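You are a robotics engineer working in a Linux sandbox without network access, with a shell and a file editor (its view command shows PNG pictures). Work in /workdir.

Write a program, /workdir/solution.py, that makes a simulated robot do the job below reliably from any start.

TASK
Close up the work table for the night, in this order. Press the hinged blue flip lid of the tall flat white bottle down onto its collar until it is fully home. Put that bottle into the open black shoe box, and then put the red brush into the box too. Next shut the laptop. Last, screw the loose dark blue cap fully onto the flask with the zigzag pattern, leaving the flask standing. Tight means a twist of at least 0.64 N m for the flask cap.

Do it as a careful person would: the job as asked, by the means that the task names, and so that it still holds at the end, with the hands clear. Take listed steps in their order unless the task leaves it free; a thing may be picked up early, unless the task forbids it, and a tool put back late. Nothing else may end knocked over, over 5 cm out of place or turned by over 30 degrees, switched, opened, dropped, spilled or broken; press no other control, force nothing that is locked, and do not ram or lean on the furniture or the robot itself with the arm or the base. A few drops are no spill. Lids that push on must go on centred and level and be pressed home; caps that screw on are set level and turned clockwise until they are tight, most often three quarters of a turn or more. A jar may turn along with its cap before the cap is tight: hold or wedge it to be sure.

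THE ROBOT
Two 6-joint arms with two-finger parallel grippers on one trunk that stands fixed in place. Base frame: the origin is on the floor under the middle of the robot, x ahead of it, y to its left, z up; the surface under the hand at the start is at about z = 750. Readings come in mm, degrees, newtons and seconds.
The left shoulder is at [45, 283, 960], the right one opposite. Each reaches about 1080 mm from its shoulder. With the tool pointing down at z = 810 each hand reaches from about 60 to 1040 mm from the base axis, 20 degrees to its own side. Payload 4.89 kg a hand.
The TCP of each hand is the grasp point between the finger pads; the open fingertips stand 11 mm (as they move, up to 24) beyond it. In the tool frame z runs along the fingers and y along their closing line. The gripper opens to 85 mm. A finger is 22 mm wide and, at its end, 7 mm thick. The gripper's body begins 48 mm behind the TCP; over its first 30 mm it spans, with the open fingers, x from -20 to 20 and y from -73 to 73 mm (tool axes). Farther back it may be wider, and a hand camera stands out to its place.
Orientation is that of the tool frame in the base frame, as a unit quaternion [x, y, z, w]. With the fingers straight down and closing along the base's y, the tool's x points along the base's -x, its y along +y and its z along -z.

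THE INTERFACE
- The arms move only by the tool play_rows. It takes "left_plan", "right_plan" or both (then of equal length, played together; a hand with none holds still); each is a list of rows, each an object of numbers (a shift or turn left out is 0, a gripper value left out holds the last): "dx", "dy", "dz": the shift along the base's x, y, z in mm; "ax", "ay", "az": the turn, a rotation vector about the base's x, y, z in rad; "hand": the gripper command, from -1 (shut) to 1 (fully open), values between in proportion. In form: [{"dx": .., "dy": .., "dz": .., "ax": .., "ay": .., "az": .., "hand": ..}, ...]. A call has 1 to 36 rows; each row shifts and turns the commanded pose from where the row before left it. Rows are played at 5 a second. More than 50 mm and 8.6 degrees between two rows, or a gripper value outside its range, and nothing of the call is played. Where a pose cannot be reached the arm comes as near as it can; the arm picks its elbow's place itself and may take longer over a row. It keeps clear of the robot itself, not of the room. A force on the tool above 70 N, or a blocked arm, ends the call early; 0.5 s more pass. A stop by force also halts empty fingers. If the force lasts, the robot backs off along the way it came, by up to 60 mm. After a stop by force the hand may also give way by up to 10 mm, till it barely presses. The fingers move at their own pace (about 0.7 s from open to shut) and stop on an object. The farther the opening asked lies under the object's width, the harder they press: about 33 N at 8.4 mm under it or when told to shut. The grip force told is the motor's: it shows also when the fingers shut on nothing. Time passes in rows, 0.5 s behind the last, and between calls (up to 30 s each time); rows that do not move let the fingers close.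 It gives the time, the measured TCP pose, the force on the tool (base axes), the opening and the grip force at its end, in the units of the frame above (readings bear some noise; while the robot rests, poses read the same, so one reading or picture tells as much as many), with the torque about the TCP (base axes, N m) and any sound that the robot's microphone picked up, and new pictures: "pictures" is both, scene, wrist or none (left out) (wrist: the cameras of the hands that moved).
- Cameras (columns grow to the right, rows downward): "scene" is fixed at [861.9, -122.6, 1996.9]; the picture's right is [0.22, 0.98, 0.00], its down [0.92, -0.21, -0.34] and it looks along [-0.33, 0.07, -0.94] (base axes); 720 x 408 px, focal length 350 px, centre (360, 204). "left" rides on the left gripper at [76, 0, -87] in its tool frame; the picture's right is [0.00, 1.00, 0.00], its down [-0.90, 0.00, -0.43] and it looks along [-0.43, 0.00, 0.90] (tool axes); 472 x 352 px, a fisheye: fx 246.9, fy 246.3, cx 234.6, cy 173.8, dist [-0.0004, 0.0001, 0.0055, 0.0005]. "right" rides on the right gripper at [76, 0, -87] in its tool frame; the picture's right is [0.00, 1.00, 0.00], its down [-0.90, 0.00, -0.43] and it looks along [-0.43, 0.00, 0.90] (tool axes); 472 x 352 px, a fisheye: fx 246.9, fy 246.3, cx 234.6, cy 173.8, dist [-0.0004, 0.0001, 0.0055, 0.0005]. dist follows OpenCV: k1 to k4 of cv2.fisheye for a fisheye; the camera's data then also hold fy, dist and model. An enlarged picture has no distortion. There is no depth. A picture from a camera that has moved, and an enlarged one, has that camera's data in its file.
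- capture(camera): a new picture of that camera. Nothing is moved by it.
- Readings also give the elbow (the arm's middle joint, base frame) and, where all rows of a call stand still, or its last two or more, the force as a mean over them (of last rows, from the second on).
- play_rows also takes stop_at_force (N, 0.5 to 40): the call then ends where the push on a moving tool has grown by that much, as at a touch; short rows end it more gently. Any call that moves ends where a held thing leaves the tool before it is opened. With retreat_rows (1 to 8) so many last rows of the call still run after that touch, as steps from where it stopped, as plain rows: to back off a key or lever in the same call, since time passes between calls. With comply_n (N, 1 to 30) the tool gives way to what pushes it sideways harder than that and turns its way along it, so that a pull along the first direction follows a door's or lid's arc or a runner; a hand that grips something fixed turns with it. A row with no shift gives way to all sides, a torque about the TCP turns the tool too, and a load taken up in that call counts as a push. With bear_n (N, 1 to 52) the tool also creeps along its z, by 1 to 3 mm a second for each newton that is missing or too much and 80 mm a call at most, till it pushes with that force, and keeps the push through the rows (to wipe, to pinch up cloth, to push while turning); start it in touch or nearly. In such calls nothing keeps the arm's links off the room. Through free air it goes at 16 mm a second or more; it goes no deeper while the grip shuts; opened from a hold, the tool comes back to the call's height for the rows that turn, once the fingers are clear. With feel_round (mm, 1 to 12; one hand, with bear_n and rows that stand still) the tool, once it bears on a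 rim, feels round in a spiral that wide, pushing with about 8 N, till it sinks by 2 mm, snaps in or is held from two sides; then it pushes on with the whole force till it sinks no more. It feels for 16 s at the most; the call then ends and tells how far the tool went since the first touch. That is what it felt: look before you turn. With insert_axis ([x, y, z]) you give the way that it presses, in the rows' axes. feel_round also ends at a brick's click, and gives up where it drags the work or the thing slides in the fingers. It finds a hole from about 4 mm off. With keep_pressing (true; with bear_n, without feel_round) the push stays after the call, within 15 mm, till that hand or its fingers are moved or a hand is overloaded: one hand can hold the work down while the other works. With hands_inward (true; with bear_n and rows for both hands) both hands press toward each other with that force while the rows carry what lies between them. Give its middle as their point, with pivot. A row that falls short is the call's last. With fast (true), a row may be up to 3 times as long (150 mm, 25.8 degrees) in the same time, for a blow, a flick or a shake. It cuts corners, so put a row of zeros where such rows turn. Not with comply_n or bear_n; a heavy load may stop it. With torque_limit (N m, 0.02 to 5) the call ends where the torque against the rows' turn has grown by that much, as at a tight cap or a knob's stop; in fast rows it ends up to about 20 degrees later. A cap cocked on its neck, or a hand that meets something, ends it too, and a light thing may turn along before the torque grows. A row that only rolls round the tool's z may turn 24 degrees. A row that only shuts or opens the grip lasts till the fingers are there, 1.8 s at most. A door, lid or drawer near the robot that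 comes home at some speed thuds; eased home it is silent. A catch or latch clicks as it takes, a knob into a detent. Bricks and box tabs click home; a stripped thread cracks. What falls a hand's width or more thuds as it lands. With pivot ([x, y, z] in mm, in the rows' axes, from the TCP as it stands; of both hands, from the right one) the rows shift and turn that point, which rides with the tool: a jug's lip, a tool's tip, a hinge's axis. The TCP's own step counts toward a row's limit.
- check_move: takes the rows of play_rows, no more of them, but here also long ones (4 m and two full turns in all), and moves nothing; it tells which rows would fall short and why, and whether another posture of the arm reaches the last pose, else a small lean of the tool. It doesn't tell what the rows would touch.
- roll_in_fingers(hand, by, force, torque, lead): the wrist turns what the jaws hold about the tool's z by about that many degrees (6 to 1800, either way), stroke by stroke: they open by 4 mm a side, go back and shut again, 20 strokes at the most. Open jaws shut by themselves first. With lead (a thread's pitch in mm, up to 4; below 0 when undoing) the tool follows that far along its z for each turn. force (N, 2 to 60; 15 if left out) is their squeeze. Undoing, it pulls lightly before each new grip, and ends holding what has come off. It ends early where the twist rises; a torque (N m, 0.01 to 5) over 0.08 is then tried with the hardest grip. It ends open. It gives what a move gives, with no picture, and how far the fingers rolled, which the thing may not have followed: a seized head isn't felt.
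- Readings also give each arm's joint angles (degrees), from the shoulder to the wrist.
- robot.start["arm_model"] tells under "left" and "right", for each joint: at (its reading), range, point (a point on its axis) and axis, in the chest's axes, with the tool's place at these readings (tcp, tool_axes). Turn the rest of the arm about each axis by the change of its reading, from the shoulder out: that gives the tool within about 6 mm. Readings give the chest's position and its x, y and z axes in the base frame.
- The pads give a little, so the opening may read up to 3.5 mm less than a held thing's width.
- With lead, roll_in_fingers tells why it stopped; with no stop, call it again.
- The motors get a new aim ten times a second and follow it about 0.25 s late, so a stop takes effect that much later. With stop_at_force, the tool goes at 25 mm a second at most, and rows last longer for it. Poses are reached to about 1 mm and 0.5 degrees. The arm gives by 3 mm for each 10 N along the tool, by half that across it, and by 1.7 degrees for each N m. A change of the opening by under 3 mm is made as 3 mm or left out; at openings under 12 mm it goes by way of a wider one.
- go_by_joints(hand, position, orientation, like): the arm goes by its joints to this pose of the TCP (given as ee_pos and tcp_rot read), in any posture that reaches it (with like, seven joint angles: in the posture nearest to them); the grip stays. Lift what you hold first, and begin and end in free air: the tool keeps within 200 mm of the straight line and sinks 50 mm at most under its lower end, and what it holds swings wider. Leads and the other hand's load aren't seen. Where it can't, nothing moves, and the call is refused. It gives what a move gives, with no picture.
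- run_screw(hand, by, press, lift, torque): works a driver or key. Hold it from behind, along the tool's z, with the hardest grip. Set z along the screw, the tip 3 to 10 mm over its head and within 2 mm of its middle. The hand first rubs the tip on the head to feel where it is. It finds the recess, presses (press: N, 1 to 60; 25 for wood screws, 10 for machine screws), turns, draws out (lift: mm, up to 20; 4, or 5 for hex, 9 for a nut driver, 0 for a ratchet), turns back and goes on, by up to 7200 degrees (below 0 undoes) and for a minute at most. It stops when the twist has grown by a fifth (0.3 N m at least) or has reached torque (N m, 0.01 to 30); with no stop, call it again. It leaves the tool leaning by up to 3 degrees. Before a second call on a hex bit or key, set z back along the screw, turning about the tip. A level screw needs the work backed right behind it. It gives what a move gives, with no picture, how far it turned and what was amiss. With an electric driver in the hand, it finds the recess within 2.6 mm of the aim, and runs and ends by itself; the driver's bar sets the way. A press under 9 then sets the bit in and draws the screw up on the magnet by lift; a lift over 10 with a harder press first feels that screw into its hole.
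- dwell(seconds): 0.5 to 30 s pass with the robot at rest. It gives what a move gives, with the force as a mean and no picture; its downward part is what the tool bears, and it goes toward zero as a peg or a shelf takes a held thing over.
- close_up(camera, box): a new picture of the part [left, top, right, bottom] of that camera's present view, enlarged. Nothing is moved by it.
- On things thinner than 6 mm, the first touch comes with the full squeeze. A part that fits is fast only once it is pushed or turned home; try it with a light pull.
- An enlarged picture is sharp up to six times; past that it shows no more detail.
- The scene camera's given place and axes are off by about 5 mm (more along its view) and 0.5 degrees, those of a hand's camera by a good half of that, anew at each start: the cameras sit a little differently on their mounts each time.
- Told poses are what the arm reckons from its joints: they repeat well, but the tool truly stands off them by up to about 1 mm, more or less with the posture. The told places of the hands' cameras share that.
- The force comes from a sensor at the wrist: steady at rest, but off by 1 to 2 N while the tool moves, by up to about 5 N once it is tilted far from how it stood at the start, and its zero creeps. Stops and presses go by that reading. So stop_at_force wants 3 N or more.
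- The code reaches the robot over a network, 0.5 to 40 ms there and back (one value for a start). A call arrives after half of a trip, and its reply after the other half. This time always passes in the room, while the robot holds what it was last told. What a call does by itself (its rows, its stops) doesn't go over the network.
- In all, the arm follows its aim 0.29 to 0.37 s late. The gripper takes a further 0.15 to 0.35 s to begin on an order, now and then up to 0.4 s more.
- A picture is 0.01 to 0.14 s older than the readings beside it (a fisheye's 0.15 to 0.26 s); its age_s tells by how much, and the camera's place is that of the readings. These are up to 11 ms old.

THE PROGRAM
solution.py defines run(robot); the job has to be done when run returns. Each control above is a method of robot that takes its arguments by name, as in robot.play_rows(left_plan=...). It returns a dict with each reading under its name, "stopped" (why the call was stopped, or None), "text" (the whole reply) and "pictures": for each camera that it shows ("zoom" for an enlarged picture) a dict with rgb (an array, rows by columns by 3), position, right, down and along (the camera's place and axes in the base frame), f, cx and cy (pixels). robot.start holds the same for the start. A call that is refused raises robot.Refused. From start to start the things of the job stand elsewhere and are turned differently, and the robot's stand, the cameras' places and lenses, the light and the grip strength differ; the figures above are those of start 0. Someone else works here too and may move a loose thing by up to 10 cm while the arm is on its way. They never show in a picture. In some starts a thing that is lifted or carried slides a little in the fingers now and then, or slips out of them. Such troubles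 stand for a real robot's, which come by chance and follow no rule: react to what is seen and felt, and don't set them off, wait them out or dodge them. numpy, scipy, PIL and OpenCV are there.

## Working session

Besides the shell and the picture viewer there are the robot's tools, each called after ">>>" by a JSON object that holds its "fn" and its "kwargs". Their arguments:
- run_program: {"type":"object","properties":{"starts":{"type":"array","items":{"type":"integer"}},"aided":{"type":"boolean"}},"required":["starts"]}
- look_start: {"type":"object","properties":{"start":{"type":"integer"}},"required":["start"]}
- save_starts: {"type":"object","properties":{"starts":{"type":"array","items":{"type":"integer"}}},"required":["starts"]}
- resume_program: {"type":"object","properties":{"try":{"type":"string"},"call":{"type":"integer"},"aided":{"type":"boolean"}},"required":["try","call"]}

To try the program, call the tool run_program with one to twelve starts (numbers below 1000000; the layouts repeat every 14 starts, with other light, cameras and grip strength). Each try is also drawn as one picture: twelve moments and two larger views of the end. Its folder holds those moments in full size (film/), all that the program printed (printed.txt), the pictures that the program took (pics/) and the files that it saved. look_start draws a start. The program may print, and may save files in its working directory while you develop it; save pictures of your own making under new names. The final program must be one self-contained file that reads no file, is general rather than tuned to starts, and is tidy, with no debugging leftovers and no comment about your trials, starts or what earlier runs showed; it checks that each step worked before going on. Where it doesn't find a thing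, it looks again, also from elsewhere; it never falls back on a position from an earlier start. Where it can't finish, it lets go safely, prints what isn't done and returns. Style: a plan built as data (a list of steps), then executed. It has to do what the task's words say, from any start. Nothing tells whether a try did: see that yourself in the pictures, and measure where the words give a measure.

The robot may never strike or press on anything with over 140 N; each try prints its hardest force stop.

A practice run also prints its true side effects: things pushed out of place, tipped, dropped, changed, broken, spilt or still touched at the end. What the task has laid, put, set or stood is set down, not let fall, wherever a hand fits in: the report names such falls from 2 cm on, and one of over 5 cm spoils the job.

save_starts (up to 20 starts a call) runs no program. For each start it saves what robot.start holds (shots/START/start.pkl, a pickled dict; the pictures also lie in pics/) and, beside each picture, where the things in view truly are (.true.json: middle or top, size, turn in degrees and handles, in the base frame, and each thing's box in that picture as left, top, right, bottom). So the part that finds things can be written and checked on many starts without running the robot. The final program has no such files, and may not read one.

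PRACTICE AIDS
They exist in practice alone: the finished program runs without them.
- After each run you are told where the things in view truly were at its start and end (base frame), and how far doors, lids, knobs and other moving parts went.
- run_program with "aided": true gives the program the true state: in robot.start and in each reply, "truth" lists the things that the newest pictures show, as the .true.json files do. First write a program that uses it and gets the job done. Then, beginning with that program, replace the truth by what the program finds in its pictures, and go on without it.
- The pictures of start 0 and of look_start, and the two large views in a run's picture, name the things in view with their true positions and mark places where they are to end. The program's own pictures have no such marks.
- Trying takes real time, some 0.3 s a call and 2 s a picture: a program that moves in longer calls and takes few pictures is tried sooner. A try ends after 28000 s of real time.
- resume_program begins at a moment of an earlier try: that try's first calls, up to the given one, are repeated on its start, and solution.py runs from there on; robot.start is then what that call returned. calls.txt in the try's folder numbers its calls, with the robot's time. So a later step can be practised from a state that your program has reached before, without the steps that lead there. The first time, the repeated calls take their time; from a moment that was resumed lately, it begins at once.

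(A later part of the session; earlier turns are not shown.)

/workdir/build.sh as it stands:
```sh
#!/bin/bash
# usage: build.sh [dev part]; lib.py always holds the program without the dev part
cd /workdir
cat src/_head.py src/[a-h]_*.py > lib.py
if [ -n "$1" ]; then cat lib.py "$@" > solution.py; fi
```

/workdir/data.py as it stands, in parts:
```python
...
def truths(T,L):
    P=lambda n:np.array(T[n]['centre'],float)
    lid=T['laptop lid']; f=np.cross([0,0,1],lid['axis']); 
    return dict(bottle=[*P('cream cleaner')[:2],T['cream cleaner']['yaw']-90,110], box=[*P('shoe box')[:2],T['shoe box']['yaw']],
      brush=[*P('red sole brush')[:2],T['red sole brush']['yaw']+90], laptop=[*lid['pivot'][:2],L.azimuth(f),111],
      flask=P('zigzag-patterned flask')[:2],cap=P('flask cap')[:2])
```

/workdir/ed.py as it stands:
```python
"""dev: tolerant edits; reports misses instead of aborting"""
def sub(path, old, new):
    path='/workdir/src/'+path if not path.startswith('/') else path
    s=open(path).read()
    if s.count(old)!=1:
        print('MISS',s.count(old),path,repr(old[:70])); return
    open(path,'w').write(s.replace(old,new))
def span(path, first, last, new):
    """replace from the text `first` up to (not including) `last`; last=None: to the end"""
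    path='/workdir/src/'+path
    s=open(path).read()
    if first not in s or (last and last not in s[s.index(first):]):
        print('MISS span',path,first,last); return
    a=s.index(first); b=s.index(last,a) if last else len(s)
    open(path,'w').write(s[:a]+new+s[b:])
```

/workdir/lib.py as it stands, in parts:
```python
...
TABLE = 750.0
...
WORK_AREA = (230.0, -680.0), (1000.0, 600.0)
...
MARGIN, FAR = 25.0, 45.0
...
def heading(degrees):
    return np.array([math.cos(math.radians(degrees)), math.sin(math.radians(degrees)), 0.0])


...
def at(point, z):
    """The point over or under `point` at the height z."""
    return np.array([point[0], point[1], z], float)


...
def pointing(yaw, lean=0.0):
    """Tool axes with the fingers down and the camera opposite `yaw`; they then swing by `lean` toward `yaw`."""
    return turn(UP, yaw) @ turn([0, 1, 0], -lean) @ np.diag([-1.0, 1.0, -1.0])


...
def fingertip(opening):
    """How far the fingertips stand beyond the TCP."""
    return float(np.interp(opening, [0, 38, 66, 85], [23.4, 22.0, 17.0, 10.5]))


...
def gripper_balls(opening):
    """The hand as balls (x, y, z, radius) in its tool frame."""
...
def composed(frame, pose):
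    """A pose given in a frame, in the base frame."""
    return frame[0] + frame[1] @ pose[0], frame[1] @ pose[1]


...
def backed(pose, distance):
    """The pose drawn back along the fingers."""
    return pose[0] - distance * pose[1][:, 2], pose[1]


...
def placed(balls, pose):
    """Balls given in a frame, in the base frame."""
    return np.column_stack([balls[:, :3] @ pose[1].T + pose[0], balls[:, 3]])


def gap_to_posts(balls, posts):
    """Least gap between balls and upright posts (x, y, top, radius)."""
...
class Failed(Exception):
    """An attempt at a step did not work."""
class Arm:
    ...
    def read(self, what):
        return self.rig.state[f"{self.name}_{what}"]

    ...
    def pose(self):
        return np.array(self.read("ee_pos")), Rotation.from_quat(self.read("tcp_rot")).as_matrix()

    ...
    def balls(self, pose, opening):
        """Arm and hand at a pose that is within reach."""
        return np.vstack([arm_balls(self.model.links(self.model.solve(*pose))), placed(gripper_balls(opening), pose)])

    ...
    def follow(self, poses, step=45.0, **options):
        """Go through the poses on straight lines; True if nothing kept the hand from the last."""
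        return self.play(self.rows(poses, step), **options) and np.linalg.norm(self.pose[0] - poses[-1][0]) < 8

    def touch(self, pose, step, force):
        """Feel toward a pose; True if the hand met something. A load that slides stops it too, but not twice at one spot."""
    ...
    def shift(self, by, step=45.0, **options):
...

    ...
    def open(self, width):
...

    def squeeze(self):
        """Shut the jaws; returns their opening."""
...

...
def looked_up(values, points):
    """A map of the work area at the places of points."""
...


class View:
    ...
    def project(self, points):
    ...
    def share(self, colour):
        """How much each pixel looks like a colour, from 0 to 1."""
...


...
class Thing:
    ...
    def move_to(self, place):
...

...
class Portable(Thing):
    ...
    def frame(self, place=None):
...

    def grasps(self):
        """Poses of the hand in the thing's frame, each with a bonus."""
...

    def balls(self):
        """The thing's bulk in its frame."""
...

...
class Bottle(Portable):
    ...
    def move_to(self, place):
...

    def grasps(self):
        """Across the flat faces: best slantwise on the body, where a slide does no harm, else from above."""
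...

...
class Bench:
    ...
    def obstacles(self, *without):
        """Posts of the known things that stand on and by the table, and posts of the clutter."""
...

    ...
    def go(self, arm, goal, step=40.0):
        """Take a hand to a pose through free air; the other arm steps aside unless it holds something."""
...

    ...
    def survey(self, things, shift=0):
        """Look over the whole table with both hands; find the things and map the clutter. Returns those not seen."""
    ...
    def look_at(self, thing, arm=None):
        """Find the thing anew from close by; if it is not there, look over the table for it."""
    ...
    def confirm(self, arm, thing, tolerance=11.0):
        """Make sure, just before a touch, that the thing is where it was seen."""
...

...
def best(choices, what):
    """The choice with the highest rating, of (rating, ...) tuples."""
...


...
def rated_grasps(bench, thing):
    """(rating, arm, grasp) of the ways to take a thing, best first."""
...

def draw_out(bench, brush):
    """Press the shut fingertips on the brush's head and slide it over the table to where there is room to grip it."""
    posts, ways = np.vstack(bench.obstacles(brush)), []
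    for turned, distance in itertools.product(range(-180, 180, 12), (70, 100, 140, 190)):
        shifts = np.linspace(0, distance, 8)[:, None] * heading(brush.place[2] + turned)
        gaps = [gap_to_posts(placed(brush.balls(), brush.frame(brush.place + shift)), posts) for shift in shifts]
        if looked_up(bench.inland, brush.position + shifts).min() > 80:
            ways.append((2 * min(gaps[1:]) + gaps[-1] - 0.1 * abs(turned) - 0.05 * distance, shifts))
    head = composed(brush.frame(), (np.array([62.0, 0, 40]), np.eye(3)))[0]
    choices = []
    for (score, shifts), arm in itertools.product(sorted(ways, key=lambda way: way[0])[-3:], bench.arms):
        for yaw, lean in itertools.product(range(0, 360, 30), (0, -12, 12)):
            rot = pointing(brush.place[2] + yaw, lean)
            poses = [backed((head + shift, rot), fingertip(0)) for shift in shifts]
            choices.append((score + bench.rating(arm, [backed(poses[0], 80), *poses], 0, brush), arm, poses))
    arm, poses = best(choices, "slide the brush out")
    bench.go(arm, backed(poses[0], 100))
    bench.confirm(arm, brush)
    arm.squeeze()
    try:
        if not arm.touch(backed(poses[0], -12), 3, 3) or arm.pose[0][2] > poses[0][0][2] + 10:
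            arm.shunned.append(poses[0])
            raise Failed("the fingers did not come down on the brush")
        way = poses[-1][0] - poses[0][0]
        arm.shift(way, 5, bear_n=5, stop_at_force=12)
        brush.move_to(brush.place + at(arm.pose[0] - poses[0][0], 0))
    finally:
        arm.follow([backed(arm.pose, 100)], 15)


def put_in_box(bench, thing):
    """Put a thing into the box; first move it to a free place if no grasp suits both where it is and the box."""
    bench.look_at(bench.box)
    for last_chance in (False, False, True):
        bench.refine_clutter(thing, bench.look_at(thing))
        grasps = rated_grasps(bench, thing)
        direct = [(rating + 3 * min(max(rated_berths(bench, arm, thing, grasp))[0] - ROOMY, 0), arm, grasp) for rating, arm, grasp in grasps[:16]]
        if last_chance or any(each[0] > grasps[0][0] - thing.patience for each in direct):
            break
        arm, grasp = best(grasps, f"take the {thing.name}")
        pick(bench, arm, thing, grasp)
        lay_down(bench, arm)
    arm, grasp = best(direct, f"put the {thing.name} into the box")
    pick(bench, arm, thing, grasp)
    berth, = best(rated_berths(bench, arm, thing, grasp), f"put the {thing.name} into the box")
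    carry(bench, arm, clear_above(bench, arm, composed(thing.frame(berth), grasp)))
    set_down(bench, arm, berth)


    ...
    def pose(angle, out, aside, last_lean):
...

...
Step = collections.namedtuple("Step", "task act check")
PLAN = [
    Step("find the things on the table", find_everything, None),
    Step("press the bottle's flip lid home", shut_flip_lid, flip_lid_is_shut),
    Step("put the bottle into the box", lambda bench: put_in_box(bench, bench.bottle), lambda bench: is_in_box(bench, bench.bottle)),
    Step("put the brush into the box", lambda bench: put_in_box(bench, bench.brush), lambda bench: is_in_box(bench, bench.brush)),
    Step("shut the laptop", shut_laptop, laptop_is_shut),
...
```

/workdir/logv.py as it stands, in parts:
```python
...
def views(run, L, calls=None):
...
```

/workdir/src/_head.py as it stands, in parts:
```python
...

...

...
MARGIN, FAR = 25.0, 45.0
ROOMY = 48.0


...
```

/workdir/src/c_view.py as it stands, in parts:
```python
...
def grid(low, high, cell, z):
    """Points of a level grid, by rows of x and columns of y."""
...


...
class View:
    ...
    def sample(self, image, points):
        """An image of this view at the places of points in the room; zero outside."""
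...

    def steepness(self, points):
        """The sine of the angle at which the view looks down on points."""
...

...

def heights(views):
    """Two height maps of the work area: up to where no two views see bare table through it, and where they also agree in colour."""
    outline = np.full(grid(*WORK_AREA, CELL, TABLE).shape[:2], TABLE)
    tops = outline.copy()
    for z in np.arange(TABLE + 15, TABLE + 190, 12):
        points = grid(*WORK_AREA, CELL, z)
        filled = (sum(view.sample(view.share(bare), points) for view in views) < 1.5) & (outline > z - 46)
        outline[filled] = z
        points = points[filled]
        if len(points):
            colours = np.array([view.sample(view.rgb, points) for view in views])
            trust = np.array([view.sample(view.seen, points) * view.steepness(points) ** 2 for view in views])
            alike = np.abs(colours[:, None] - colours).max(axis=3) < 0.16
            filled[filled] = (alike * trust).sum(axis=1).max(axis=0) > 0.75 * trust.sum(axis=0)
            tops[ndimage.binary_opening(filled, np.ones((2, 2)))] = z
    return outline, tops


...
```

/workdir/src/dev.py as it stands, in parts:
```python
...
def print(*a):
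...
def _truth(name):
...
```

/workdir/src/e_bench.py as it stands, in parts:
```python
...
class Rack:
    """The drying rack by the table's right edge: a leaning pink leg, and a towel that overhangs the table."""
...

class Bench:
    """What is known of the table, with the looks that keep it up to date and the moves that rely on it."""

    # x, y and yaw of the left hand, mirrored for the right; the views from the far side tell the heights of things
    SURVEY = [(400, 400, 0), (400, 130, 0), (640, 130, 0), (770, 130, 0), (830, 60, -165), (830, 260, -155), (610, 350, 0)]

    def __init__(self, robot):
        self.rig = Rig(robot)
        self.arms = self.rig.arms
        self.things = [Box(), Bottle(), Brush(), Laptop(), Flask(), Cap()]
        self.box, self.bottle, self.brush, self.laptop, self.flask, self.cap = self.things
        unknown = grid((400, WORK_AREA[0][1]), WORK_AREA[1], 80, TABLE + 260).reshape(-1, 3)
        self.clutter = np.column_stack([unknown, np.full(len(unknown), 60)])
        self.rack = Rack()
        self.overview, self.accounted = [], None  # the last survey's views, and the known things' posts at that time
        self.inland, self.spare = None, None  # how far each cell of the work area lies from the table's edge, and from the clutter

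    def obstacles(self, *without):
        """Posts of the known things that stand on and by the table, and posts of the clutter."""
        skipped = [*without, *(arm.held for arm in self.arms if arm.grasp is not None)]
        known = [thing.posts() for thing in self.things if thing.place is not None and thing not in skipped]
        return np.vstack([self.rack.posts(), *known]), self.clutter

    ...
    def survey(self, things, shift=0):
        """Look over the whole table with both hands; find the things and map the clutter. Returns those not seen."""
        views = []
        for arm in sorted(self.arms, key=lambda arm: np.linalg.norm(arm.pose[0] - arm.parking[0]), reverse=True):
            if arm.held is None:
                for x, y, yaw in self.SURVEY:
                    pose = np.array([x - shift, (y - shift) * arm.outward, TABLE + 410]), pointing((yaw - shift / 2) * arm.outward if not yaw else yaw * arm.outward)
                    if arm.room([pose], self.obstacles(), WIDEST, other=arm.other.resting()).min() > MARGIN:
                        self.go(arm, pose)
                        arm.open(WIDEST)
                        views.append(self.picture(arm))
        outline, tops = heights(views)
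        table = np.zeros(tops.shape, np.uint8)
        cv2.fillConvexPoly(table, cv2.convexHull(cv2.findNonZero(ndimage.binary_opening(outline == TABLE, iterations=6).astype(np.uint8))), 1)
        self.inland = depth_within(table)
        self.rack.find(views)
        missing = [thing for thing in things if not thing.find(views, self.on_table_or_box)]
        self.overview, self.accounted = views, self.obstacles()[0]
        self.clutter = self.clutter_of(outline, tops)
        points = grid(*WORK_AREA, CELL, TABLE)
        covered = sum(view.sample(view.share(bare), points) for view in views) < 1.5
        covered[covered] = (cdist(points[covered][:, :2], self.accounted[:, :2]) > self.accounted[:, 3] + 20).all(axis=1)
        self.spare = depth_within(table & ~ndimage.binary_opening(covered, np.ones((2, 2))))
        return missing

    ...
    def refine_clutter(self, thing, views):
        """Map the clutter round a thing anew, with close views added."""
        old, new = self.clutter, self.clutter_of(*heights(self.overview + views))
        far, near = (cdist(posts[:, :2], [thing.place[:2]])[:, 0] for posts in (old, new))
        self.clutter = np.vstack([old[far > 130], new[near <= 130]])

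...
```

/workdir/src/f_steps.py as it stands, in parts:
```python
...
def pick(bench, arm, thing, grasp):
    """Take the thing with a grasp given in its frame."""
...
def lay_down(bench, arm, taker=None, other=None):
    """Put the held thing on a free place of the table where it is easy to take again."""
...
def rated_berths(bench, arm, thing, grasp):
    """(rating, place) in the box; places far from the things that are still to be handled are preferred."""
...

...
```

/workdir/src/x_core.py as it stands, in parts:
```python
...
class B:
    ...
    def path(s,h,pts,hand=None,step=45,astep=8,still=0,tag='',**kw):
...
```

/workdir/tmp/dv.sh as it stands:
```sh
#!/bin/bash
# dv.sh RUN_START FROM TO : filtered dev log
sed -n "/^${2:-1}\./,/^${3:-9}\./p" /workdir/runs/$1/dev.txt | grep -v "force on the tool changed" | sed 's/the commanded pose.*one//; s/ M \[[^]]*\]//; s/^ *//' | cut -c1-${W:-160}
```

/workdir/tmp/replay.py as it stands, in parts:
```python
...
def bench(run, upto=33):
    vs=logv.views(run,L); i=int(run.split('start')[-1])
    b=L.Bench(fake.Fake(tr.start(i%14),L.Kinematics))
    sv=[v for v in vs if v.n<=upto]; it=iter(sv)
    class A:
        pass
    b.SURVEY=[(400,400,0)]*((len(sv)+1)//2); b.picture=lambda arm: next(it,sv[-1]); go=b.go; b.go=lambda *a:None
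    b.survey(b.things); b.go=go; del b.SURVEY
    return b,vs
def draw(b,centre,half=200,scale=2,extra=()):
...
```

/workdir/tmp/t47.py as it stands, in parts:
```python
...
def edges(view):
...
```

```bash
cd /workdir && python3 - <<'E'
from ed import *
sub('c_view.py','''def heights(views):''','''def edges(view, points):
    """The edges that a view shows on a level grid, as complex numbers whose angle is twice their direction."""
    slope = np.gradient(view.sample(np.log(view.grey + 0.1), points))
    slope = slope[0] + 1j * slope[1]
    return slope ** 2 / (np.abs(slope) ** 2 + 0.04 ** 2)


def heights(views):''')
sub('e_bench.py','''class Bench:''','''class Bowl:
    """The wash bowl next to the brush, whose shiny sides do not show in a height map; it is found by its round rim."""

    RIM, RADIUS = TABLE + 96, 112

    def __init__(self):
        self.middle = None

    def find(self, views, cell=3):
        points = grid(*WORK_AREA, cell, self.RIM)
        trust = [view.sample(view.seen, points) * view.steepness(points) ** 4 for view in views]
        seen = sum(weight * edges(view, points) for weight, view in zip(trust, views)) / (sum(trust) + 0.05)
        reach = self.RADIUS // cell + 3
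        offsets = grid((-reach, -reach), (reach + 1, reach + 1), 1, 0) @ [cell, cell * 1j, 0]
        rim = np.exp(-((np.abs(offsets) - self.RADIUS) / 2) ** 2 + 2j * np.angle(offsets))
        votes = (cv2.filter2D(seen.real, -1, rim.real) + cv2.filter2D(seen.imag, -1, rim.imag)) / np.abs(rim).sum()
        if votes.max() > 0.4:
            self.middle = points.reshape(-1, 3)[votes.argmax()]

    def posts(self):
        return np.zeros((0, 4)) if self.middle is None else np.array([[*self.middle, self.RADIUS + 1]])


class Bench:''')
sub('e_bench.py','''    # x, y and yaw of the left hand, mirrored for the right; the views from the far side tell the heights of things
    SURVEY = [(400, 400, 0), (400, 130, 0), (640, 130, 0), (770, 130, 0), (830, 60, -165), (830, 260, -155), (610, 350, 0)]
''','''    SURVEY = [(400, 400), (400, 130), (640, 130), (770, 130), (610, 350)]  # places of the left hand, mirrored for the right
''')
sub('e_bench.py','for x, y, yaw in self.SURVEY','for x, y in self.SURVEY')
sub('e_bench.py','pointing((yaw - shift / 2) * arm.outward if not yaw else yaw * arm.outward)','pointing(-shift / 2 * arm.outward)')
sub('e_bench.py','self.rack = Rack()','self.rack, self.bowl = Rack(), Bowl()')
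sub('e_bench.py','np.vstack([self.rack.posts(), *known])','np.vstack([self.rack.posts(), self.bowl.posts(), *known])')
sub('e_bench.py','''        self.rack.find(views)
''','''        self.rack.find(views)
        self.bowl.find(views)
''')
sub('e_bench.py','''        old, new = self.clutter, self''','''        self.bowl.find(self.overview + views)
        old, new = self.clutter, self''')
E
sed -i 's/b.SURVEY=\[(400,400,0)\]/b.SURVEY=[(400,400)]/' tmp/replay.py; ./build.sh
cat > tmp/t46.py <<'E'
import sys; sys.path.insert(0,"/workdir/tmp")
from replay import *
import re
ims=[]
for run in sys.argv[1:]:
    b,vs=bench(run)
    txt=open(f'runs/{run}/dev.txt').read()
    n=[int(x) for x in re.findall(r'\[find (\d+)\] brush [23]v True',txt)]
    n=n[1] if run in ('022_start28','022_start35') else n[0]
    cl=[v for v in vs if v.n<=n][-3:]; T=cl[-1].T
    b.bottle.place[:2]=b.box.place[:2]
    b.brush.place=np.array(data.truths(T,L)['brush']); b.refine_clutter(b.brush,cl)
    g=L.rated_grasps(b,b.brush)
    print(run,b.brush.place,b.bowl.middle-T['steel bowl']['centre'],[(round(r),a.name,gr[0][0],round(np.degrees(np.arcsin(gr[1][0,2])))) for r,a,gr in g[:3]])
    ims.append(draw(b,b.brush.place,extra=[(*T['steel bowl']['centre'],113),(*T['pump collar']['centre'],25)],half=170,scale=1))
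print(T['foam cleaner pump'],T['pump collar'],T['foam cleaner bottle'])
while len(ims)%4: ims.append(ims[0]*0)
cv2.imwrite('tmp/m.png',np.vstack([np.hstack(ims[i:i+4]) for i in range(0,len(ims),4)]))
E
python3 tmp/t46.py 022_start28 022_start35 022_start37 022_start38 022_start39 022_start41 021_start0 021_start1 021_start2 021_start3 021_start4 021_start5
```

```text
022_start28 [806. -21. 169.] [ 0. -2. 48.] []
022_start35 [738. -21. 169.] [-1. -2. 48.] []
022_start37 [676.  59. 168.] [ 2.  5. 48.] [(6, 'left', np.float64(84.0), -13), (3, 'right', np.float64(84.0), -13), (3, 'right', np.float64(84.0), -13)]
022_start38 [676.   9. 168.] [-1.  1. 48.] [(18, 'left', np.float64(84.0), -22), (16, 'left', np.float64(84.0), -13), (15, 'right', np.float64(84.0), -13)]
022_start39 [618. 124. 187.] [ 0.  0. 48.] [(55, 'left', np.float64(45.0), 0), (53, 'left', np.float64(45.0), 0), (52, 'right', np.float64(45.0), 0)]
022_start41 [726.   9. 168.] [ 0. -2. 48.] [(0, 'left', np.float64(84.0), -13), (-2, 'right', np.float64(84.0), -13), (-6, 'left', np.float64(84.0), -22)]
021_start0 [726.   9. 169.] [ 3.  3. 48.] [(16, 'left', np.float64(84.0), -22), (15, 'right', np.float64(84.0), -22), (15, 'right', np.float64(84.0), -22)]
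021_start1 [676.   9. 168.] [-1.  4. 48.] [(18, 'left', np.float64(84.0), -22), (16, 'left', np.float64(84.0), -13), (15, 'right', np.float64(84.0), -13)]
021_start2 [676.   9. 168.] [ 2. -2. 48.] [(7, 'left', np.float64(84.0), -13), (6, 'right', np.float64(84.0), -13), (6, 'right', np.float64(84.0), -13)]
021_start3 [676.   9. 169.] [ 2.  0. 48.] [(8, 'right', np.float64(84.0), -13), (-6, 'right', np.float64(84.0), 0), (-9, 'left', np.float64(84.0), 0)]
021_start4 [676.  59. 169.] [ 2.  1. 48.] [(17, 'right', np.float64(84.0), -13), (14, 'right', np.float64(84.0), -13), (14, 'left', np.float64(84.0), -13)]
021_start5 [676.   9. 168.] [ 2. -2. 48.] [(7, 'left', np.float64(84.0), -13), (6, 'right', np.float64(84.0), -13), (6, 'right', np.float64(84.0), -13)]
{'name': 'foam cleaner pump', 'centre': [646.0, 77.0, 908.0], 'handles': [[650.0, 79.0, 919.0]], 'moves': 'slides', 'axis': [0.0, 0.0, -1.0], 'now': -0.0, 'shut_open': [0.0, 13.0]} {'name': 'pump collar', 'centre': [650.0, 79.0, 823.0], 'size': [44.0, 44.0, 132.0], 'yaw': -60.0, 'tilt': 0, 'foot_top_z': [757.0, 889.0]} {'name': 'foam cleaner bottle', 'centre': [650.0, 79.0, 812.0], 'size': [49.0, 49.0, 124.0], 'yaw': -60.0, 'tilt': 0, 'foot_top_z': [750.0, 873.0]}
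```

View /workdir/tmp/m.png

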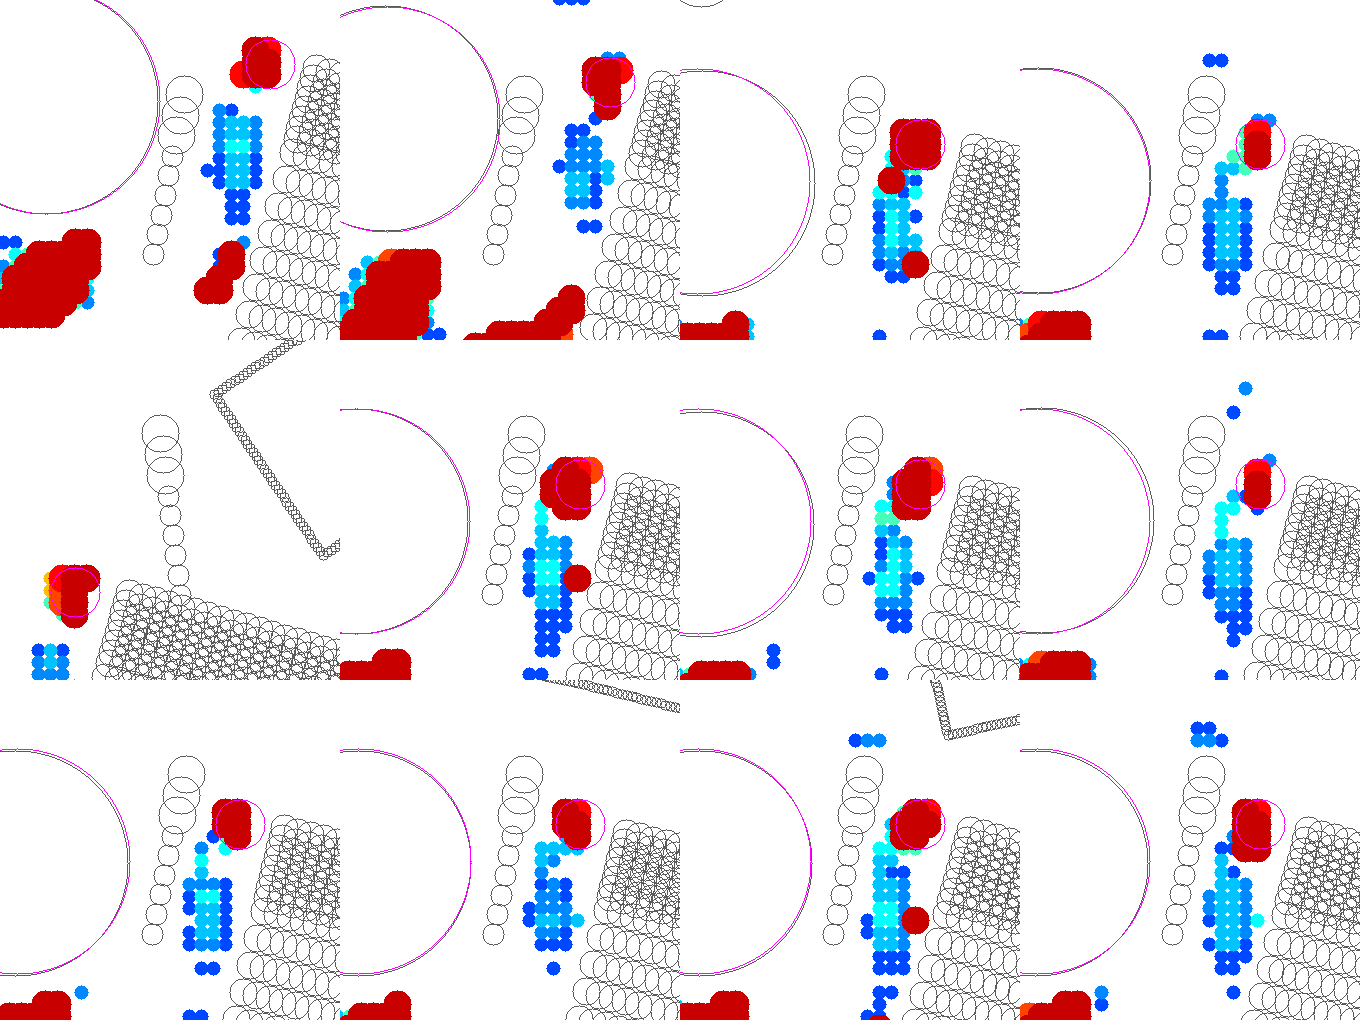

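```bash
cd /workdir && cat > tmp/t48.py <<'E'
import sys; sys.path.insert(0,"/workdir/tmp")
from replay import *
from scipy import optimize
vs=logv.views('025_start35',L,range(63,90))
px=[(101,76),(371,98),(223,265)]
r=optimize.least_squares(lambda p:np.concatenate([v.project(p)-q for v,q in zip(vs,px)]),[620,60,910]); print(r.x,r.fun)
print(vs[0].T['pump collar'])
E
python3 tmp/t48.py
```

```text
[620.2  60.5 912.4] [ 3.2 -0.8  1.3 -0.4  2.5  2.1]
{'name': 'pump collar', 'centre': [650.0, 79.0, 823.0], 'size': [44.0, 44.0, 132.0], 'yaw': -60.0, 'tilt': 0, 'foot_top_z': [757.0, 889.0]}
```

```bash
cd /workdir && python3 - <<'E'
from ed import *
print(open('ed.py').read())
span('f_steps.py','def draw_out(bench, brush):','def put_in_box(bench, thing):','''def ways_out(bench, brush):
    """(rating, shifts) of straight ways over the table that lead the brush to where a hand fits round its head."""
    posts = np.vstack(bench.obstacles(brush))
    hand = placed(gripper_balls(brush.opening), brush.grasps()[0][1])
    for turned, distance in itertools.product(range(-180, 180, 10), (70, 100, 130, 160, 190)):
        shifts = np.linspace(0, distance, 7)[:, None] * heading(brush.place[2] + turned)
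        frames = [brush.frame(brush.place + shift) for shift in shifts]
        gaps = [gap_to_posts(placed(brush.balls(), frame), posts) for frame in frames]
        if looked_up(bench.inland, brush.position + shifts).min() > 80:
            room = gap_to_posts(placed(hand, frames[-1]), posts)
            yield 3 * min(min(gaps) - min(gaps[0], 10), 0) + min(gaps[-1], MARGIN) + room - 0.2 * abs(turned) - 0.05 * distance, shifts


def draw_out(bench, brush):
    """Press the shut fingertips on the brush's head and slide it over the table to where there is room to grip it."""
    choices = []
    for (rating, shifts), arm in itertools.product(sorted(ways_out(bench, brush), key=lambda way: way[0])[-3:], bench.arms):
        for along, aside, yaw, lean in itertools.product((45, 80), (0, -8, 8), (90, -90), (0, -15, 15)):
            spot, rot = composed(brush.frame(), (np.array([along, aside, 39.0]), pointing(yaw, lean)))
            poses = [(spot + shift - rot @ [11 * np.sign(lean), 0, fingertip(0)], rot) for shift in shifts]
            bonus = rating - 0.2 * abs(lean) - 0.3 * abs(aside)
            choices.append((bonus + bench.rating(arm, [backed(poses[0], 70), *poses], 0, brush), arm, poses))
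    arm, poses = best(choices, "slide the brush out")
    bench.go(arm, backed(poses[0], 120))
    bench.confirm(arm, brush)
    try:
        for distance in (80, 45):
            if not arm.follow([backed(poses[0], distance)], 10, stop_at_force=4):
                break
            bench.confirm(arm, brush)
        arm.squeeze()
        if not arm.touch(backed(poses[0], -10), 3, 3) or arm.pose[0][2] > poses[0][0][2] + 7:
            arm.shunned.append(poses[0])
            raise Failed("the fingers did not come down on the brush")
        arm.shift(poses[-1][0] - poses[0][0], 5, bear_n=5, stop_at_force=12)
        brush.move_to(brush.place + at(arm.pose[0] - poses[0][0], 0))
    finally:
        arm.follow([backed(arm.pose, 120)], 15)


''')
E
grep -n "def put_in_box" -A 22 src/f_steps.py | head -40; python3 -c "
import lib as L,numpy as np
for l in (15,-15):
    r=L.pointing(0,l); print(l,(r@[11,0,0]).round(1), r[:,2].round(2))"
```

```text
"""dev: tolerant edits; reports misses instead of aborting"""
def sub(path, old, new):
    path='/workdir/src/'+path if not path.startswith('/') else path
    s=open(path).read()
    if s.count(old)!=1:
        print('MISS',s.count(old),path,repr(old[:70])); return
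    open(path,'w').write(s.replace(old,new))
def span(path, first, last, new):
    """replace from the text `first` up to (not including) `last`; last=None: to the end"""
    path='/workdir/src/'+path
    s=open(path).read()
    if first not in s or (last and last not in s[s.index(first):]):
        print('MISS span',path,first,last); return
    a=s.index(first); b=s.index(last,a) if last else len(s)
    open(path,'w').write(s[:a]+new+s[b:])

192:def put_in_box(bench, thing):
193-    """Put a thing into the box; first move it to a free place if no grasp suits both where it is and the box."""
194-    bench.look_at(bench.box)
195-    for last_chance in (False, False, True):
196-        bench.refine_clutter(thing, bench.look_at(thing))
197-        grasps = rated_grasps(bench, thing)
198-        direct = [(rating + 3 * min(max(rated_berths(bench, arm, thing, grasp))[0] - ROOMY, 0), arm, grasp) for rating, arm, grasp in grasps[:16]]
199-        if last_chance or any(each[0] > grasps[0][0] - thing.patience for each in direct):
200-            break
201-        arm, grasp = best(grasps, f"take the {thing.name}")
202-        pick(bench, arm, thing, grasp)
203-        lay_down(bench, arm)
204-    arm, grasp = best(direct, f"put the {thing.name} into the box")
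205-    pick(bench, arm, thing, grasp)
206-    berth, = best(rated_berths(bench, arm, thing, grasp), f"put the {thing.name} into the box")
207-    carry(bench, arm, clear_above(bench, arm, composed(thing.frame(berth), grasp)))
208-    set_down(bench, arm, berth)
209-
210-
211-def is_in_box(bench, thing):
212-    bench.look_at(thing)
213-    return bench.box.beyond(placed(thing.balls(), thing.frame())).max() < 0
214-
15 [-10.6   0.   -2.8] [ 0.26  0.   -0.97]
-15 [-10.6   0.    2.8] [-0.26  0.   -0.97]
```

```bash
cd /workdir && python3 - <<'E'
from ed import *
span('f_steps.py','''    bench.go(arm, backed(poses[0], 120))''','''        if not arm.touch(backed(poses[0], -10)''','''    bench.go(arm, backed(poses[0], 120))
    arm.squeeze()
    try:
''')
sub('f_steps.py','''        if not arm.touch(backed(poses[0], -10), 3, 3) or''','''        if not arm.touch(backed(poses[0], -10), 4, 3) or''')
span('f_steps.py','''def put_in_box(bench, thing):''','''    arm, grasp = best(direct''','''def put_in_box(bench, thing):
    """Put a thing into the box; first move it to a free place if no grasp suits both where it is and the box."""
    bench.look_at(bench.box)
    for moves_left in (3, 2, 1, 0):
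        bench.refine_clutter(thing, bench.look_at(thing))
        grasps = rated_grasps(bench, thing)
        direct = [(rating + 3 * min(max(rated_berths(bench, arm, thing, grasp))[0] - ROOMY, 0), arm, grasp) for rating, arm, grasp in grasps[:16]]
        if moves_left and thing is bench.brush and all(each[0] < CRAMPED for each in grasps):
            draw_out(bench, thing)
        elif moves_left and all(each[0] < grasps[0][0] - thing.patience for each in direct):
            arm, grasp = best(grasps, f"take the {thing.name}")
            pick(bench, arm, thing, grasp)
            lay_down(bench, arm)
        else:
            break
''')
sub('_head.py','ROOMY = 48.0','CRAMPED, ROOMY = -8.0, 48.0')
E
cat > tmp/x1.py <<'E'

def _f(bench):
    bench.bottle.place = np.array([*_truth('bottle')[:3], 0])
    bench.survey([t for t in bench.things if t is not bench.bottle])
ATTEMPTS = 3
PLAN[0] = Step('f', _f, None)
STEPS = [PLAN[3], PLAN[-1]]
E
./build.sh src/dev.py tmp/resume.py tmp/x1.py
```

```text
(no output)
```

>>> {"fn": "resume_program", "kwargs": {"try": "022_start28", "call": 185, "aided": true}}

```text
start 28: the program ran to its end; ended at 590 s after 133 calls; force stops 0; side effects: none; picture: runs/028_start28/film.png
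truly, at the start (base frame, mm): cream cleaner flip lid middle [360.0, 52.0, 974.0], turned to 110.0 degrees (shut 0.0, open 150.0); cream cleaner middle [385.0, 35.0, 853.0], turned 56.0 degrees; shoe box middle [456.0, 375.0, 808.0], turned -173.0 degrees; red sole brush middle [726.0, 9.0, 770.0], turned 78.0 degrees; laptop lid middle [778.0, 268.0, 866.0], turned to 111.0 degrees (shut 0.0, open 111.0); zigzag-patterned flask middle [522.0, -465.0, 850.0], turned 49.0 degrees; foam cleaner pump middle [696.0, 77.0, 908.0], slid to -0.0 (shut 0.0, open 13.0); pump collar middle [700.0, 79.0, 823.0], turned -60.0 degrees; flask cap middle [500.0, -350.0, 761.0], turned 90.0 degrees; steel bowl middle [737.0, -144.0, 798.0], turned 90.0 degrees; narrow detail brush middle [732.0, -327.0, 755.0], turned 107.0 degrees; foam cleaner bottle middle [700.0, 79.0, 812.0], turned -60.0 degrees; stiff nylon shoe brush middle [725.0, -408.0, 768.0], turned 99.0 degrees
truly, at the end (base frame, mm): cream cleaner flip lid middle [355.0, 361.0, 964.0], turned to -0.0 degrees (shut 0.0, open 150.0); cream cleaner middle [355.0, 361.0, 857.0], turned -81.0 degrees; shoe box middle [456.0, 375.0, 808.0], turned -174.0 degrees; red sole brush middle [495.0, 380.0, 774.0], turned -84.0 degrees; laptop lid middle [778.0, 268.0, 866.0], turned to 111.0 degrees (shut 0.0, open 111.0); zigzag-patterned flask middle [522.0, -465.0, 850.0], turned 49.0 degrees
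truly, parts that move: cream cleaner flip lid turns from 0 (shut) to 150 (open) degrees: 110 at the start, -0 to 110 on the way, -0 at the end; laptop lid turns from 0 (shut) to 111 (open) degrees: 111 at the start, 111 to 111 on the way, 111 at the end; foam cleaner pump slides from 0 (shut) to 13 (open) mm: -0 at the start, -0 to -0 on the way, -0 at the end; laptop grave key slides from 0 (shut) to 2 (open) mm: -0 at the start, -0 to -0 on the way, -0 at the end; laptop one key slides from 0 (shut) to 2 (open) mm: -0 at the start, -0 to -0 on the way, -0 at the end; laptop three key slides from 0 (shut) to 2 (open) mm: -0 at the start, -0 to -0 on the way, -0 at the end; laptop tab key slides from 0 (shut) to 2 (open) mm: -0 at the start, -0 to -0 on the way, -0 at the end; laptop w key slides from 0 (shut) to 2 (open) mm: -0 at the start, -0 to -0 on the way, -0 at the end
1. f
2. put the brush into the box
3. take the hands clear
Done.
```

```bash
cd /workdir && tmp/dv.sh 028_start28 2 3 | grep -v "^\[hold" | head -40
```

```text
2. put the brush into the box
[find 40] box 3v True q0.77 [455. 375.   6.] err [-1.1  0.   0.4]
[find 50] brush 3v True q0.79 [807. -22. 169.] err [ 0.5 -1.   0.2]
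[best] slide the brush out: -3 of 102/216 ['right'] []
[truth 55] red sole brush [806.0, -21.0, 770.0] -> [635.0, 12.0, 770.0] yaw 79.0->79.0 tilt 0
[truth 56] red sole brush [635.0, 12.0, 770.0] -> [621.0, 15.0, 770.0] yaw 79.0->79.0 tilt 0
[find 67] brush 3v True q0.84 [621.  13. 169.] err [ 1.1 -0.5  0.2]
[best] take the brush: 60 of 48/48 ['left'] [0]
[best] lay the brush down: 119 of 55/59 [] []
[find 99] brush 3v True q0.86 [560.  68. 125.] err [ 0.5 -1.8  0.7]
[best] put the brush into the box: 60 of 3/16 ['left'] [0]
[best] put the brush into the box: 67 of 3/16 [] []
[find 132] brush 3v True q0.83 [494. 379.   7.] err [-0.9 -1.4  0.6]
3. take the hands clear
```

>>> {"fn": "resume_program", "kwargs": {"try": "022_start35", "call": 164, "aided": true}}

```text
start 35: the program ran to its end; ended at 483 s after 99 calls; force stops 0; side effects: none; picture: runs/029_start35/film.png
truly, at the start (base frame, mm): cream cleaner flip lid middle [309.0, 92.0, 974.0], turned to 110.0 degrees (shut 0.0, open 150.0); cream cleaner middle [339.0, 94.0, 853.0], turned 93.0 degrees; shoe box middle [398.0, 338.0, 808.0], turned -44.0 degrees; red sole brush middle [676.0, 9.0, 770.0], turned 78.0 degrees; laptop lid middle [728.0, 268.0, 866.0], turned to 111.0 degrees (shut 0.0, open 111.0); zigzag-patterned flask middle [470.0, -91.0, 850.0], turned -54.0 degrees; foam cleaner pump middle [646.0, 77.0, 908.0], slid to -0.0 (shut 0.0, open 13.0); pump collar middle [650.0, 79.0, 823.0], turned -60.0 degrees; steel bowl middle [687.0, -144.0, 798.0], turned 90.0 degrees; foam cleaner bottle middle [650.0, 79.0, 812.0], turned -60.0 degrees; flask cap middle [450.0, -350.0, 761.0], turned 90.0 degrees; narrow detail brush middle [682.0, -327.0, 755.0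], turned 107.0 degrees
truly, at the end (base frame, mm): cream cleaner flip lid middle [326.0, 407.0, 964.0], turned to -0.0 degrees (shut 0.0, open 150.0); cream cleaner middle [326.0, 406.0, 857.0], turned -136.0 degrees; shoe box middle [398.0, 338.0, 808.0], turned -44.0 degrees; red sole brush middle [429.0, 309.0, 774.0], turned -134.0 degrees; laptop lid middle [728.0, 268.0, 866.0], turned to 111.0 degrees (shut 0.0, open 111.0); zigzag-patterned flask middle [470.0, -91.0, 850.0], turned -54.0 degrees
truly, parts that move: cream cleaner flip lid turns from 0 (shut) to 150 (open) degrees: 110 at the start, -0 to 110 on the way, -0 at the end; laptop lid turns from 0 (shut) to 111 (open) degrees: 111 at the start, 111 to 111 on the way, 111 at the end; foam cleaner pump slides from 0 (shut) to 13 (open) mm: -0 at the start, -0 to -0 on the way, -0 at the end; laptop grave key slides from 0 (shut) to 2 (open) mm: -0 at the start, -0 to -0 on the way, -0 at the end; laptop esc key slides from 0 (shut) to 2 (open) mm: -0 at the start, -0 to -0 on the way, -0 at the end; laptop tab key slides from 0 (shut) to 2 (open) mm: -0 at the start, -0 to -0 on the way, -0 at the end; tongue of the black right trainer turns from 0 (shut) to 50 (open) degrees: -0 at the start, -0 to -0 on the way, -0 at the end; laptop caps key slides from 0 (shut) to 2 (open) mm: -0 at the start, -0 to -0 on the way, -0 at the end
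1. f
2. put the brush into the box
3. take the hands clear
Done.
```

```bash
cd /workdir && W=200 tmp/dv.sh 022_start32 3 4 | head -32; echo; W=200 tmp/dv.sh 022_start40 3 4 | head -32; python3 tmp/slips.py 02 | tail -40
```

```text
3. put the bottle into the box
[find 71] box 3v True q0.96 [428. 288. 103.] err [-0.5 -1.1  0.1]
[find 80] bottle 3v True q0.74 [431.  77. 265.   0.] err [ 0.3 -2.  -4.2  0. ]
[best] put the bottle into the box: 46 of 16/16 ['left'] [45]
[hold 97 t=156.0] bottle tcp [437.  77. 896.] w 46.0 g 26.8 F [0.8, -0.7, -6.7] in hand [-19.  -0.  28.] tilt 1
[hold 98 t=158.4] bottle tcp [ 437.   76. 1059.] w 46.0 g 26.7 F [0.8, -0.4, -7.1] in hand [-19.   0.  29.] tilt 0
[best] put the bottle into the box: 53 of 3/8 [] []
[hold 99 t=163.3] bottle tcp [ 411.  387. 1034.] w 46.0 g 26.3 F [0.9, -0.8, -6.3] in hand [-19.   1.  28.] tilt 0
[hold 102 t=168.0] bottle tcp [412. 387. 965.] w 45.1 g 24.3 F [0.6, -0.5, -6.9] in hand [-25.   0.  33.] tilt 0
[hold 103 t=169.6] bottle tcp [ 411.  387. 1034.] w 45.1 g 24.9 F [0.5, -0.4, -7.1] in hand [-25.  -0.  32.] tilt 0
the bottle met something on its way down
[best] lay the bottle down: 119 of 20/60 [] []
[truth 104] shoe box [429.0, 289.0, 808.0] -> [424.0, 346.0, 808.0] yaw 103.0->106.0 tilt 0
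[hold 104 t=175.8] bottle tcp [ 441.   45. 1018.] w 25.5 g 2.3 F [1.1, -1.1, 0.5] in hand [-191.  -28.   68.] tilt 58
[call 104 t=175.8] stopped in row 26 (left hand): the held thing left the tool;  ['heard: thud']
the bottle slipped out of the fingers
[truth 105] cream cleaner [477.0, 129.0, 835.0] -> [547.0, 132.0, 773.0] yaw 93.0->148.0 tilt 90
[truth 105] shoe box [424.0, 346.0, 808.0] -> [409.0, 431.0, 808.0] yaw 106.0->115.0 tilt 0
[find 114] box 3v True q0.96 [409. 431. 115.] err [-0.5 -0.4 -0.2]
[find 123] box 3v True q0.96 [409. 432. 115.] err [-0.1  0.8  0.3]
[find 132] bottle 3v False q0.00 [441.  39. 265.   0.] 
[find 141] bottle 3v False q0.00 [441.  39. 265.   0.] 
[find 172] bottle 10v False q0.00 [441.  39. 265.   0.] 
[find 182] bottle 3v False q0.00 [441.  39. 265.   0.] 
[find 213] bottle 10v False q0.00 [441.  39. 265.   0.] 
[find 223] bottle 3v False q0.00 [441.  39. 265.   0.] 
[find 254] bottle 10v False q0.00 [441.  39. 265.   0.] 
[find 264] bottle 3v False q0.00 [441.  39. 265.   0.] 
[find 295] bottle 10v False q0.00 [441.  39. 265.   0.] 
the bottle cannot be seen clearly
[find 305] box 3v True q0.96 [409. 432. 115.] err [-0.3  0.6  0.1]
[find 314] bottle 3v False q0.00 [441.  39. 265.   0.] 

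3. put the bottle into the box
[find 71] box 3v True q0.98 [507. 381. 146.] err [ 1.6 -0.4  0. ]
[find 80] bottle 3v True q0.83 [347.  21.  53.   0.] err [ 1.6 -0.1 -2.8  0. ]
[best] put the bottle into the box: 60 of 6/11 ['left'] [45]
[hold 97 t=157.5] bottle tcp [351.  17. 896.] w 45.1 g 38.9 F [-0.6, 1.1, -8.5] in hand [-18.  -0.  29.] tilt 0
[hold 98 t=158.8] bottle tcp [351.  18. 939.] w 45.1 g 39.0 F [-0.3, 1.0, -8.8] in hand [-18.  -0.  29.] tilt 0
[best] put the bottle into the box: 55 of 4/8 [] []
[truth 99] shoe box [505.0, 381.0, 808.0] -> [520.0, 406.0, 808.0] yaw 146.0->156.0 tilt 0
[hold 99 t=162.1] bottle tcp [ 416.  119. 1064.] w 22.1 g 2.3 F [-0.3, 1.0, -2.1] in hand [-235.   82.  158.] tilt 90
[call 99 t=162.1] stopped in row 13 (left hand): the held thing left the tool;  ['heard: thud']
the bottle slipped out of the fingers
[truth 100] cream cleaner [488.0, 184.0, 785.0] -> [481.0, 199.0, 773.0] yaw 124.0->131.0 tilt 90
[find 109] box 3v True q0.98 [523. 407. 156.] err [ 1.6  0.2 -0.7]
[find 118] bottle 3v False q0.00 [409. 120.  53.   0.] 
[find 127] bottle 3v False q0.00 [409. 120.  53.   0.] 
[find 158] bottle 10v False q0.00 [409. 120.  53.   0.] 
[find 168] bottle 3v False q0.00 [409. 120.  53.   0.] 
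[find 199] bottle 10v False q0.00 [409. 120.  53.   0.] 
[find 209] bottle 3v False q0.00 [409. 120.  53.   0.] 
[find 240] bottle 10v False q0.00 [409. 120.  53.   0.] 
[find 250] bottle 3v False q0.00 [409. 120.  53.   0.] 
[find 281] bottle 10v False q0.00 [409. 120.  53.   0.] 
the bottle cannot be seen clearly
[find 291] box 3v True q0.98 [522. 407. 157.] err [ 1.2  0.4 -0.3]
[find 300] bottle 3v False q0.00 [409. 120.  53.   0.] 
[find 309] bottle 3v False q0.00 [409. 120.  53.   0.] 
[find 340] bottle 10v False q0.00 [409. 120.  53.   0.] 
[find 350] bottle 3v False q0.00 [409. 120.  53.   0.] 
[find 381] bottle 10v False q0.00 [409. 120.  53.   0.] 
[find 391] bottle 3v False q0.00 [409. 120.  53.   0.] 
[find 422] bottle 10v False q0.00 [409. 120.  53.   0.] 
[find 432] bottle 3v False q0.00 [409. 120.  53.   0.] 
020_start11 | bottle 20s
020_start2 | bottle 22s
020_start4 | bottle 19s
020_start6 | bottle 24s
020_start7 | bottle 18s slid4@1-8 | brush 14s | brush 22s slid5@1-6 | cap 14s
021_start0 | bottle 19s | brush 13s | brush 22s | cap 16s | cap 15s | cap 5s | cap 14s | cap 18s
021_start1 | bottle 19s | brush 15s | brush 21s | cap 13s
021_start2 | bottle 23s | brush 14s | brush 25s | cap 12s
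021_start3 | bottle 18s slid6@1-7 | brush 21s slid10@16-20 | brush 25s slid4@1-9 | cap 14s
021_start4 | bottle 19s | brush 23s | cap 10s
021_start5 | bottle 18s slid4@1-7 | brush 15s | brush 22s | cap 12s
021_start6 | bottle 23s slid6@10-12 | brush 17s slid6@12-15 | brush 21s | cap 13s
021_start8 | bottle 20s | brush 13s | brush 25s | cap 14s
022_start28 | bottle 19s
022_start32 | bottle 20s slid8@7-12 LOST@19.8s,z1018
022_start33 | bottle 37s | bottle 38s | bottle 37s | bottle 37s | bottle 37s | bottle 37s
022_start35 | bottle 19s
022_start37 | bottle 20s | brush 14s | brush 20s | cap 13s
022_start38 | bottle 26s | brush 14s slid8@9-13 | brush 24s slid5@11-21 | cap 1s LOST@1.1s,z806 | cap 13s
022_start39 | bottle 20s | brush 24s slid5@0-3 slid5@8-19 | cap 15s slid6@3-11 | cap 16s
022_start40 | bottle 5s LOST@4.6s,z1064
022_start41 | bottle 19s | brush 14s slid5@2-9 slid9@10-13 | brush 21s | cap 13s
024_start35 | 
025_start35 | 
026_start28 | 
026_start35 | 
026_start4 | 
026_start6 | 
027_start35 | 
028_start28 | brush 12s | brush 21s
029_start35 | brush 23s
```

```bash
cd /workdir && cat > tmp/t49.py <<'E'
import sys; sys.path.insert(0,"/workdir/tmp")
from replay import *
rows=[]
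for run,a in (('022_start32',range(124,133)),('022_start40',range(110,119))):
    vs=logv.views(run,L,a); print([v.n for v in vs],vs[0].T['cream cleaner'],vs[0].T['cream cleaner flip lid'])
    rows.append(np.hstack([v.raw[...,::-1] for v in vs]))
    rows.append(np.hstack([cv2.cvtColor((255*np.dstack([v.share(L.blue),v.share(L.bare)*0.6,v.share(L.red)])).astype(np.uint8),cv2.COLOR_RGB2BGR)[...,::-1] for v in vs]))
cv2.imwrite('tmp/m.png',np.vstack(rows))
E
python3 tmp/t49.py
```

```text
[126, 129, 132] {'name': 'cream cleaner', 'centre': [547.0, 132.0, 773.0], 'size': [80.0, 46.0, 205.0], 'yaw': 148.0, 'tilt': 90, 'foot_top_z': [750.0, 796.0]} {'name': 'cream cleaner flip lid', 'centre': [604.0, 223.0, 773.0], 'handles': [[602.0, 220.0, 751.0]], 'moves': 'turns', 'axis': [0.85, -0.52, 0.0], 'pivot': [602.0, 220.0, 793.0], 'now': 0.0, 'shut_open': [0.0, 150.0]}
[112, 115, 118] {'name': 'cream cleaner', 'centre': [481.0, 199.0, 773.0], 'size': [80.0, 46.0, 205.0], 'yaw': 131.0, 'tilt': 90, 'foot_top_z': [750.0, 796.0]} {'name': 'cream cleaner flip lid', 'centre': [562.0, 270.0, 773.0], 'handles': [[559.0, 267.0, 751.0]], 'moves': 'turns', 'axis': [0.66, -0.75, 0.0], 'pivot': [559.0, 267.0, 793.0], 'now': 0.0, 'shut_open': [0.0, 150.0]}
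```

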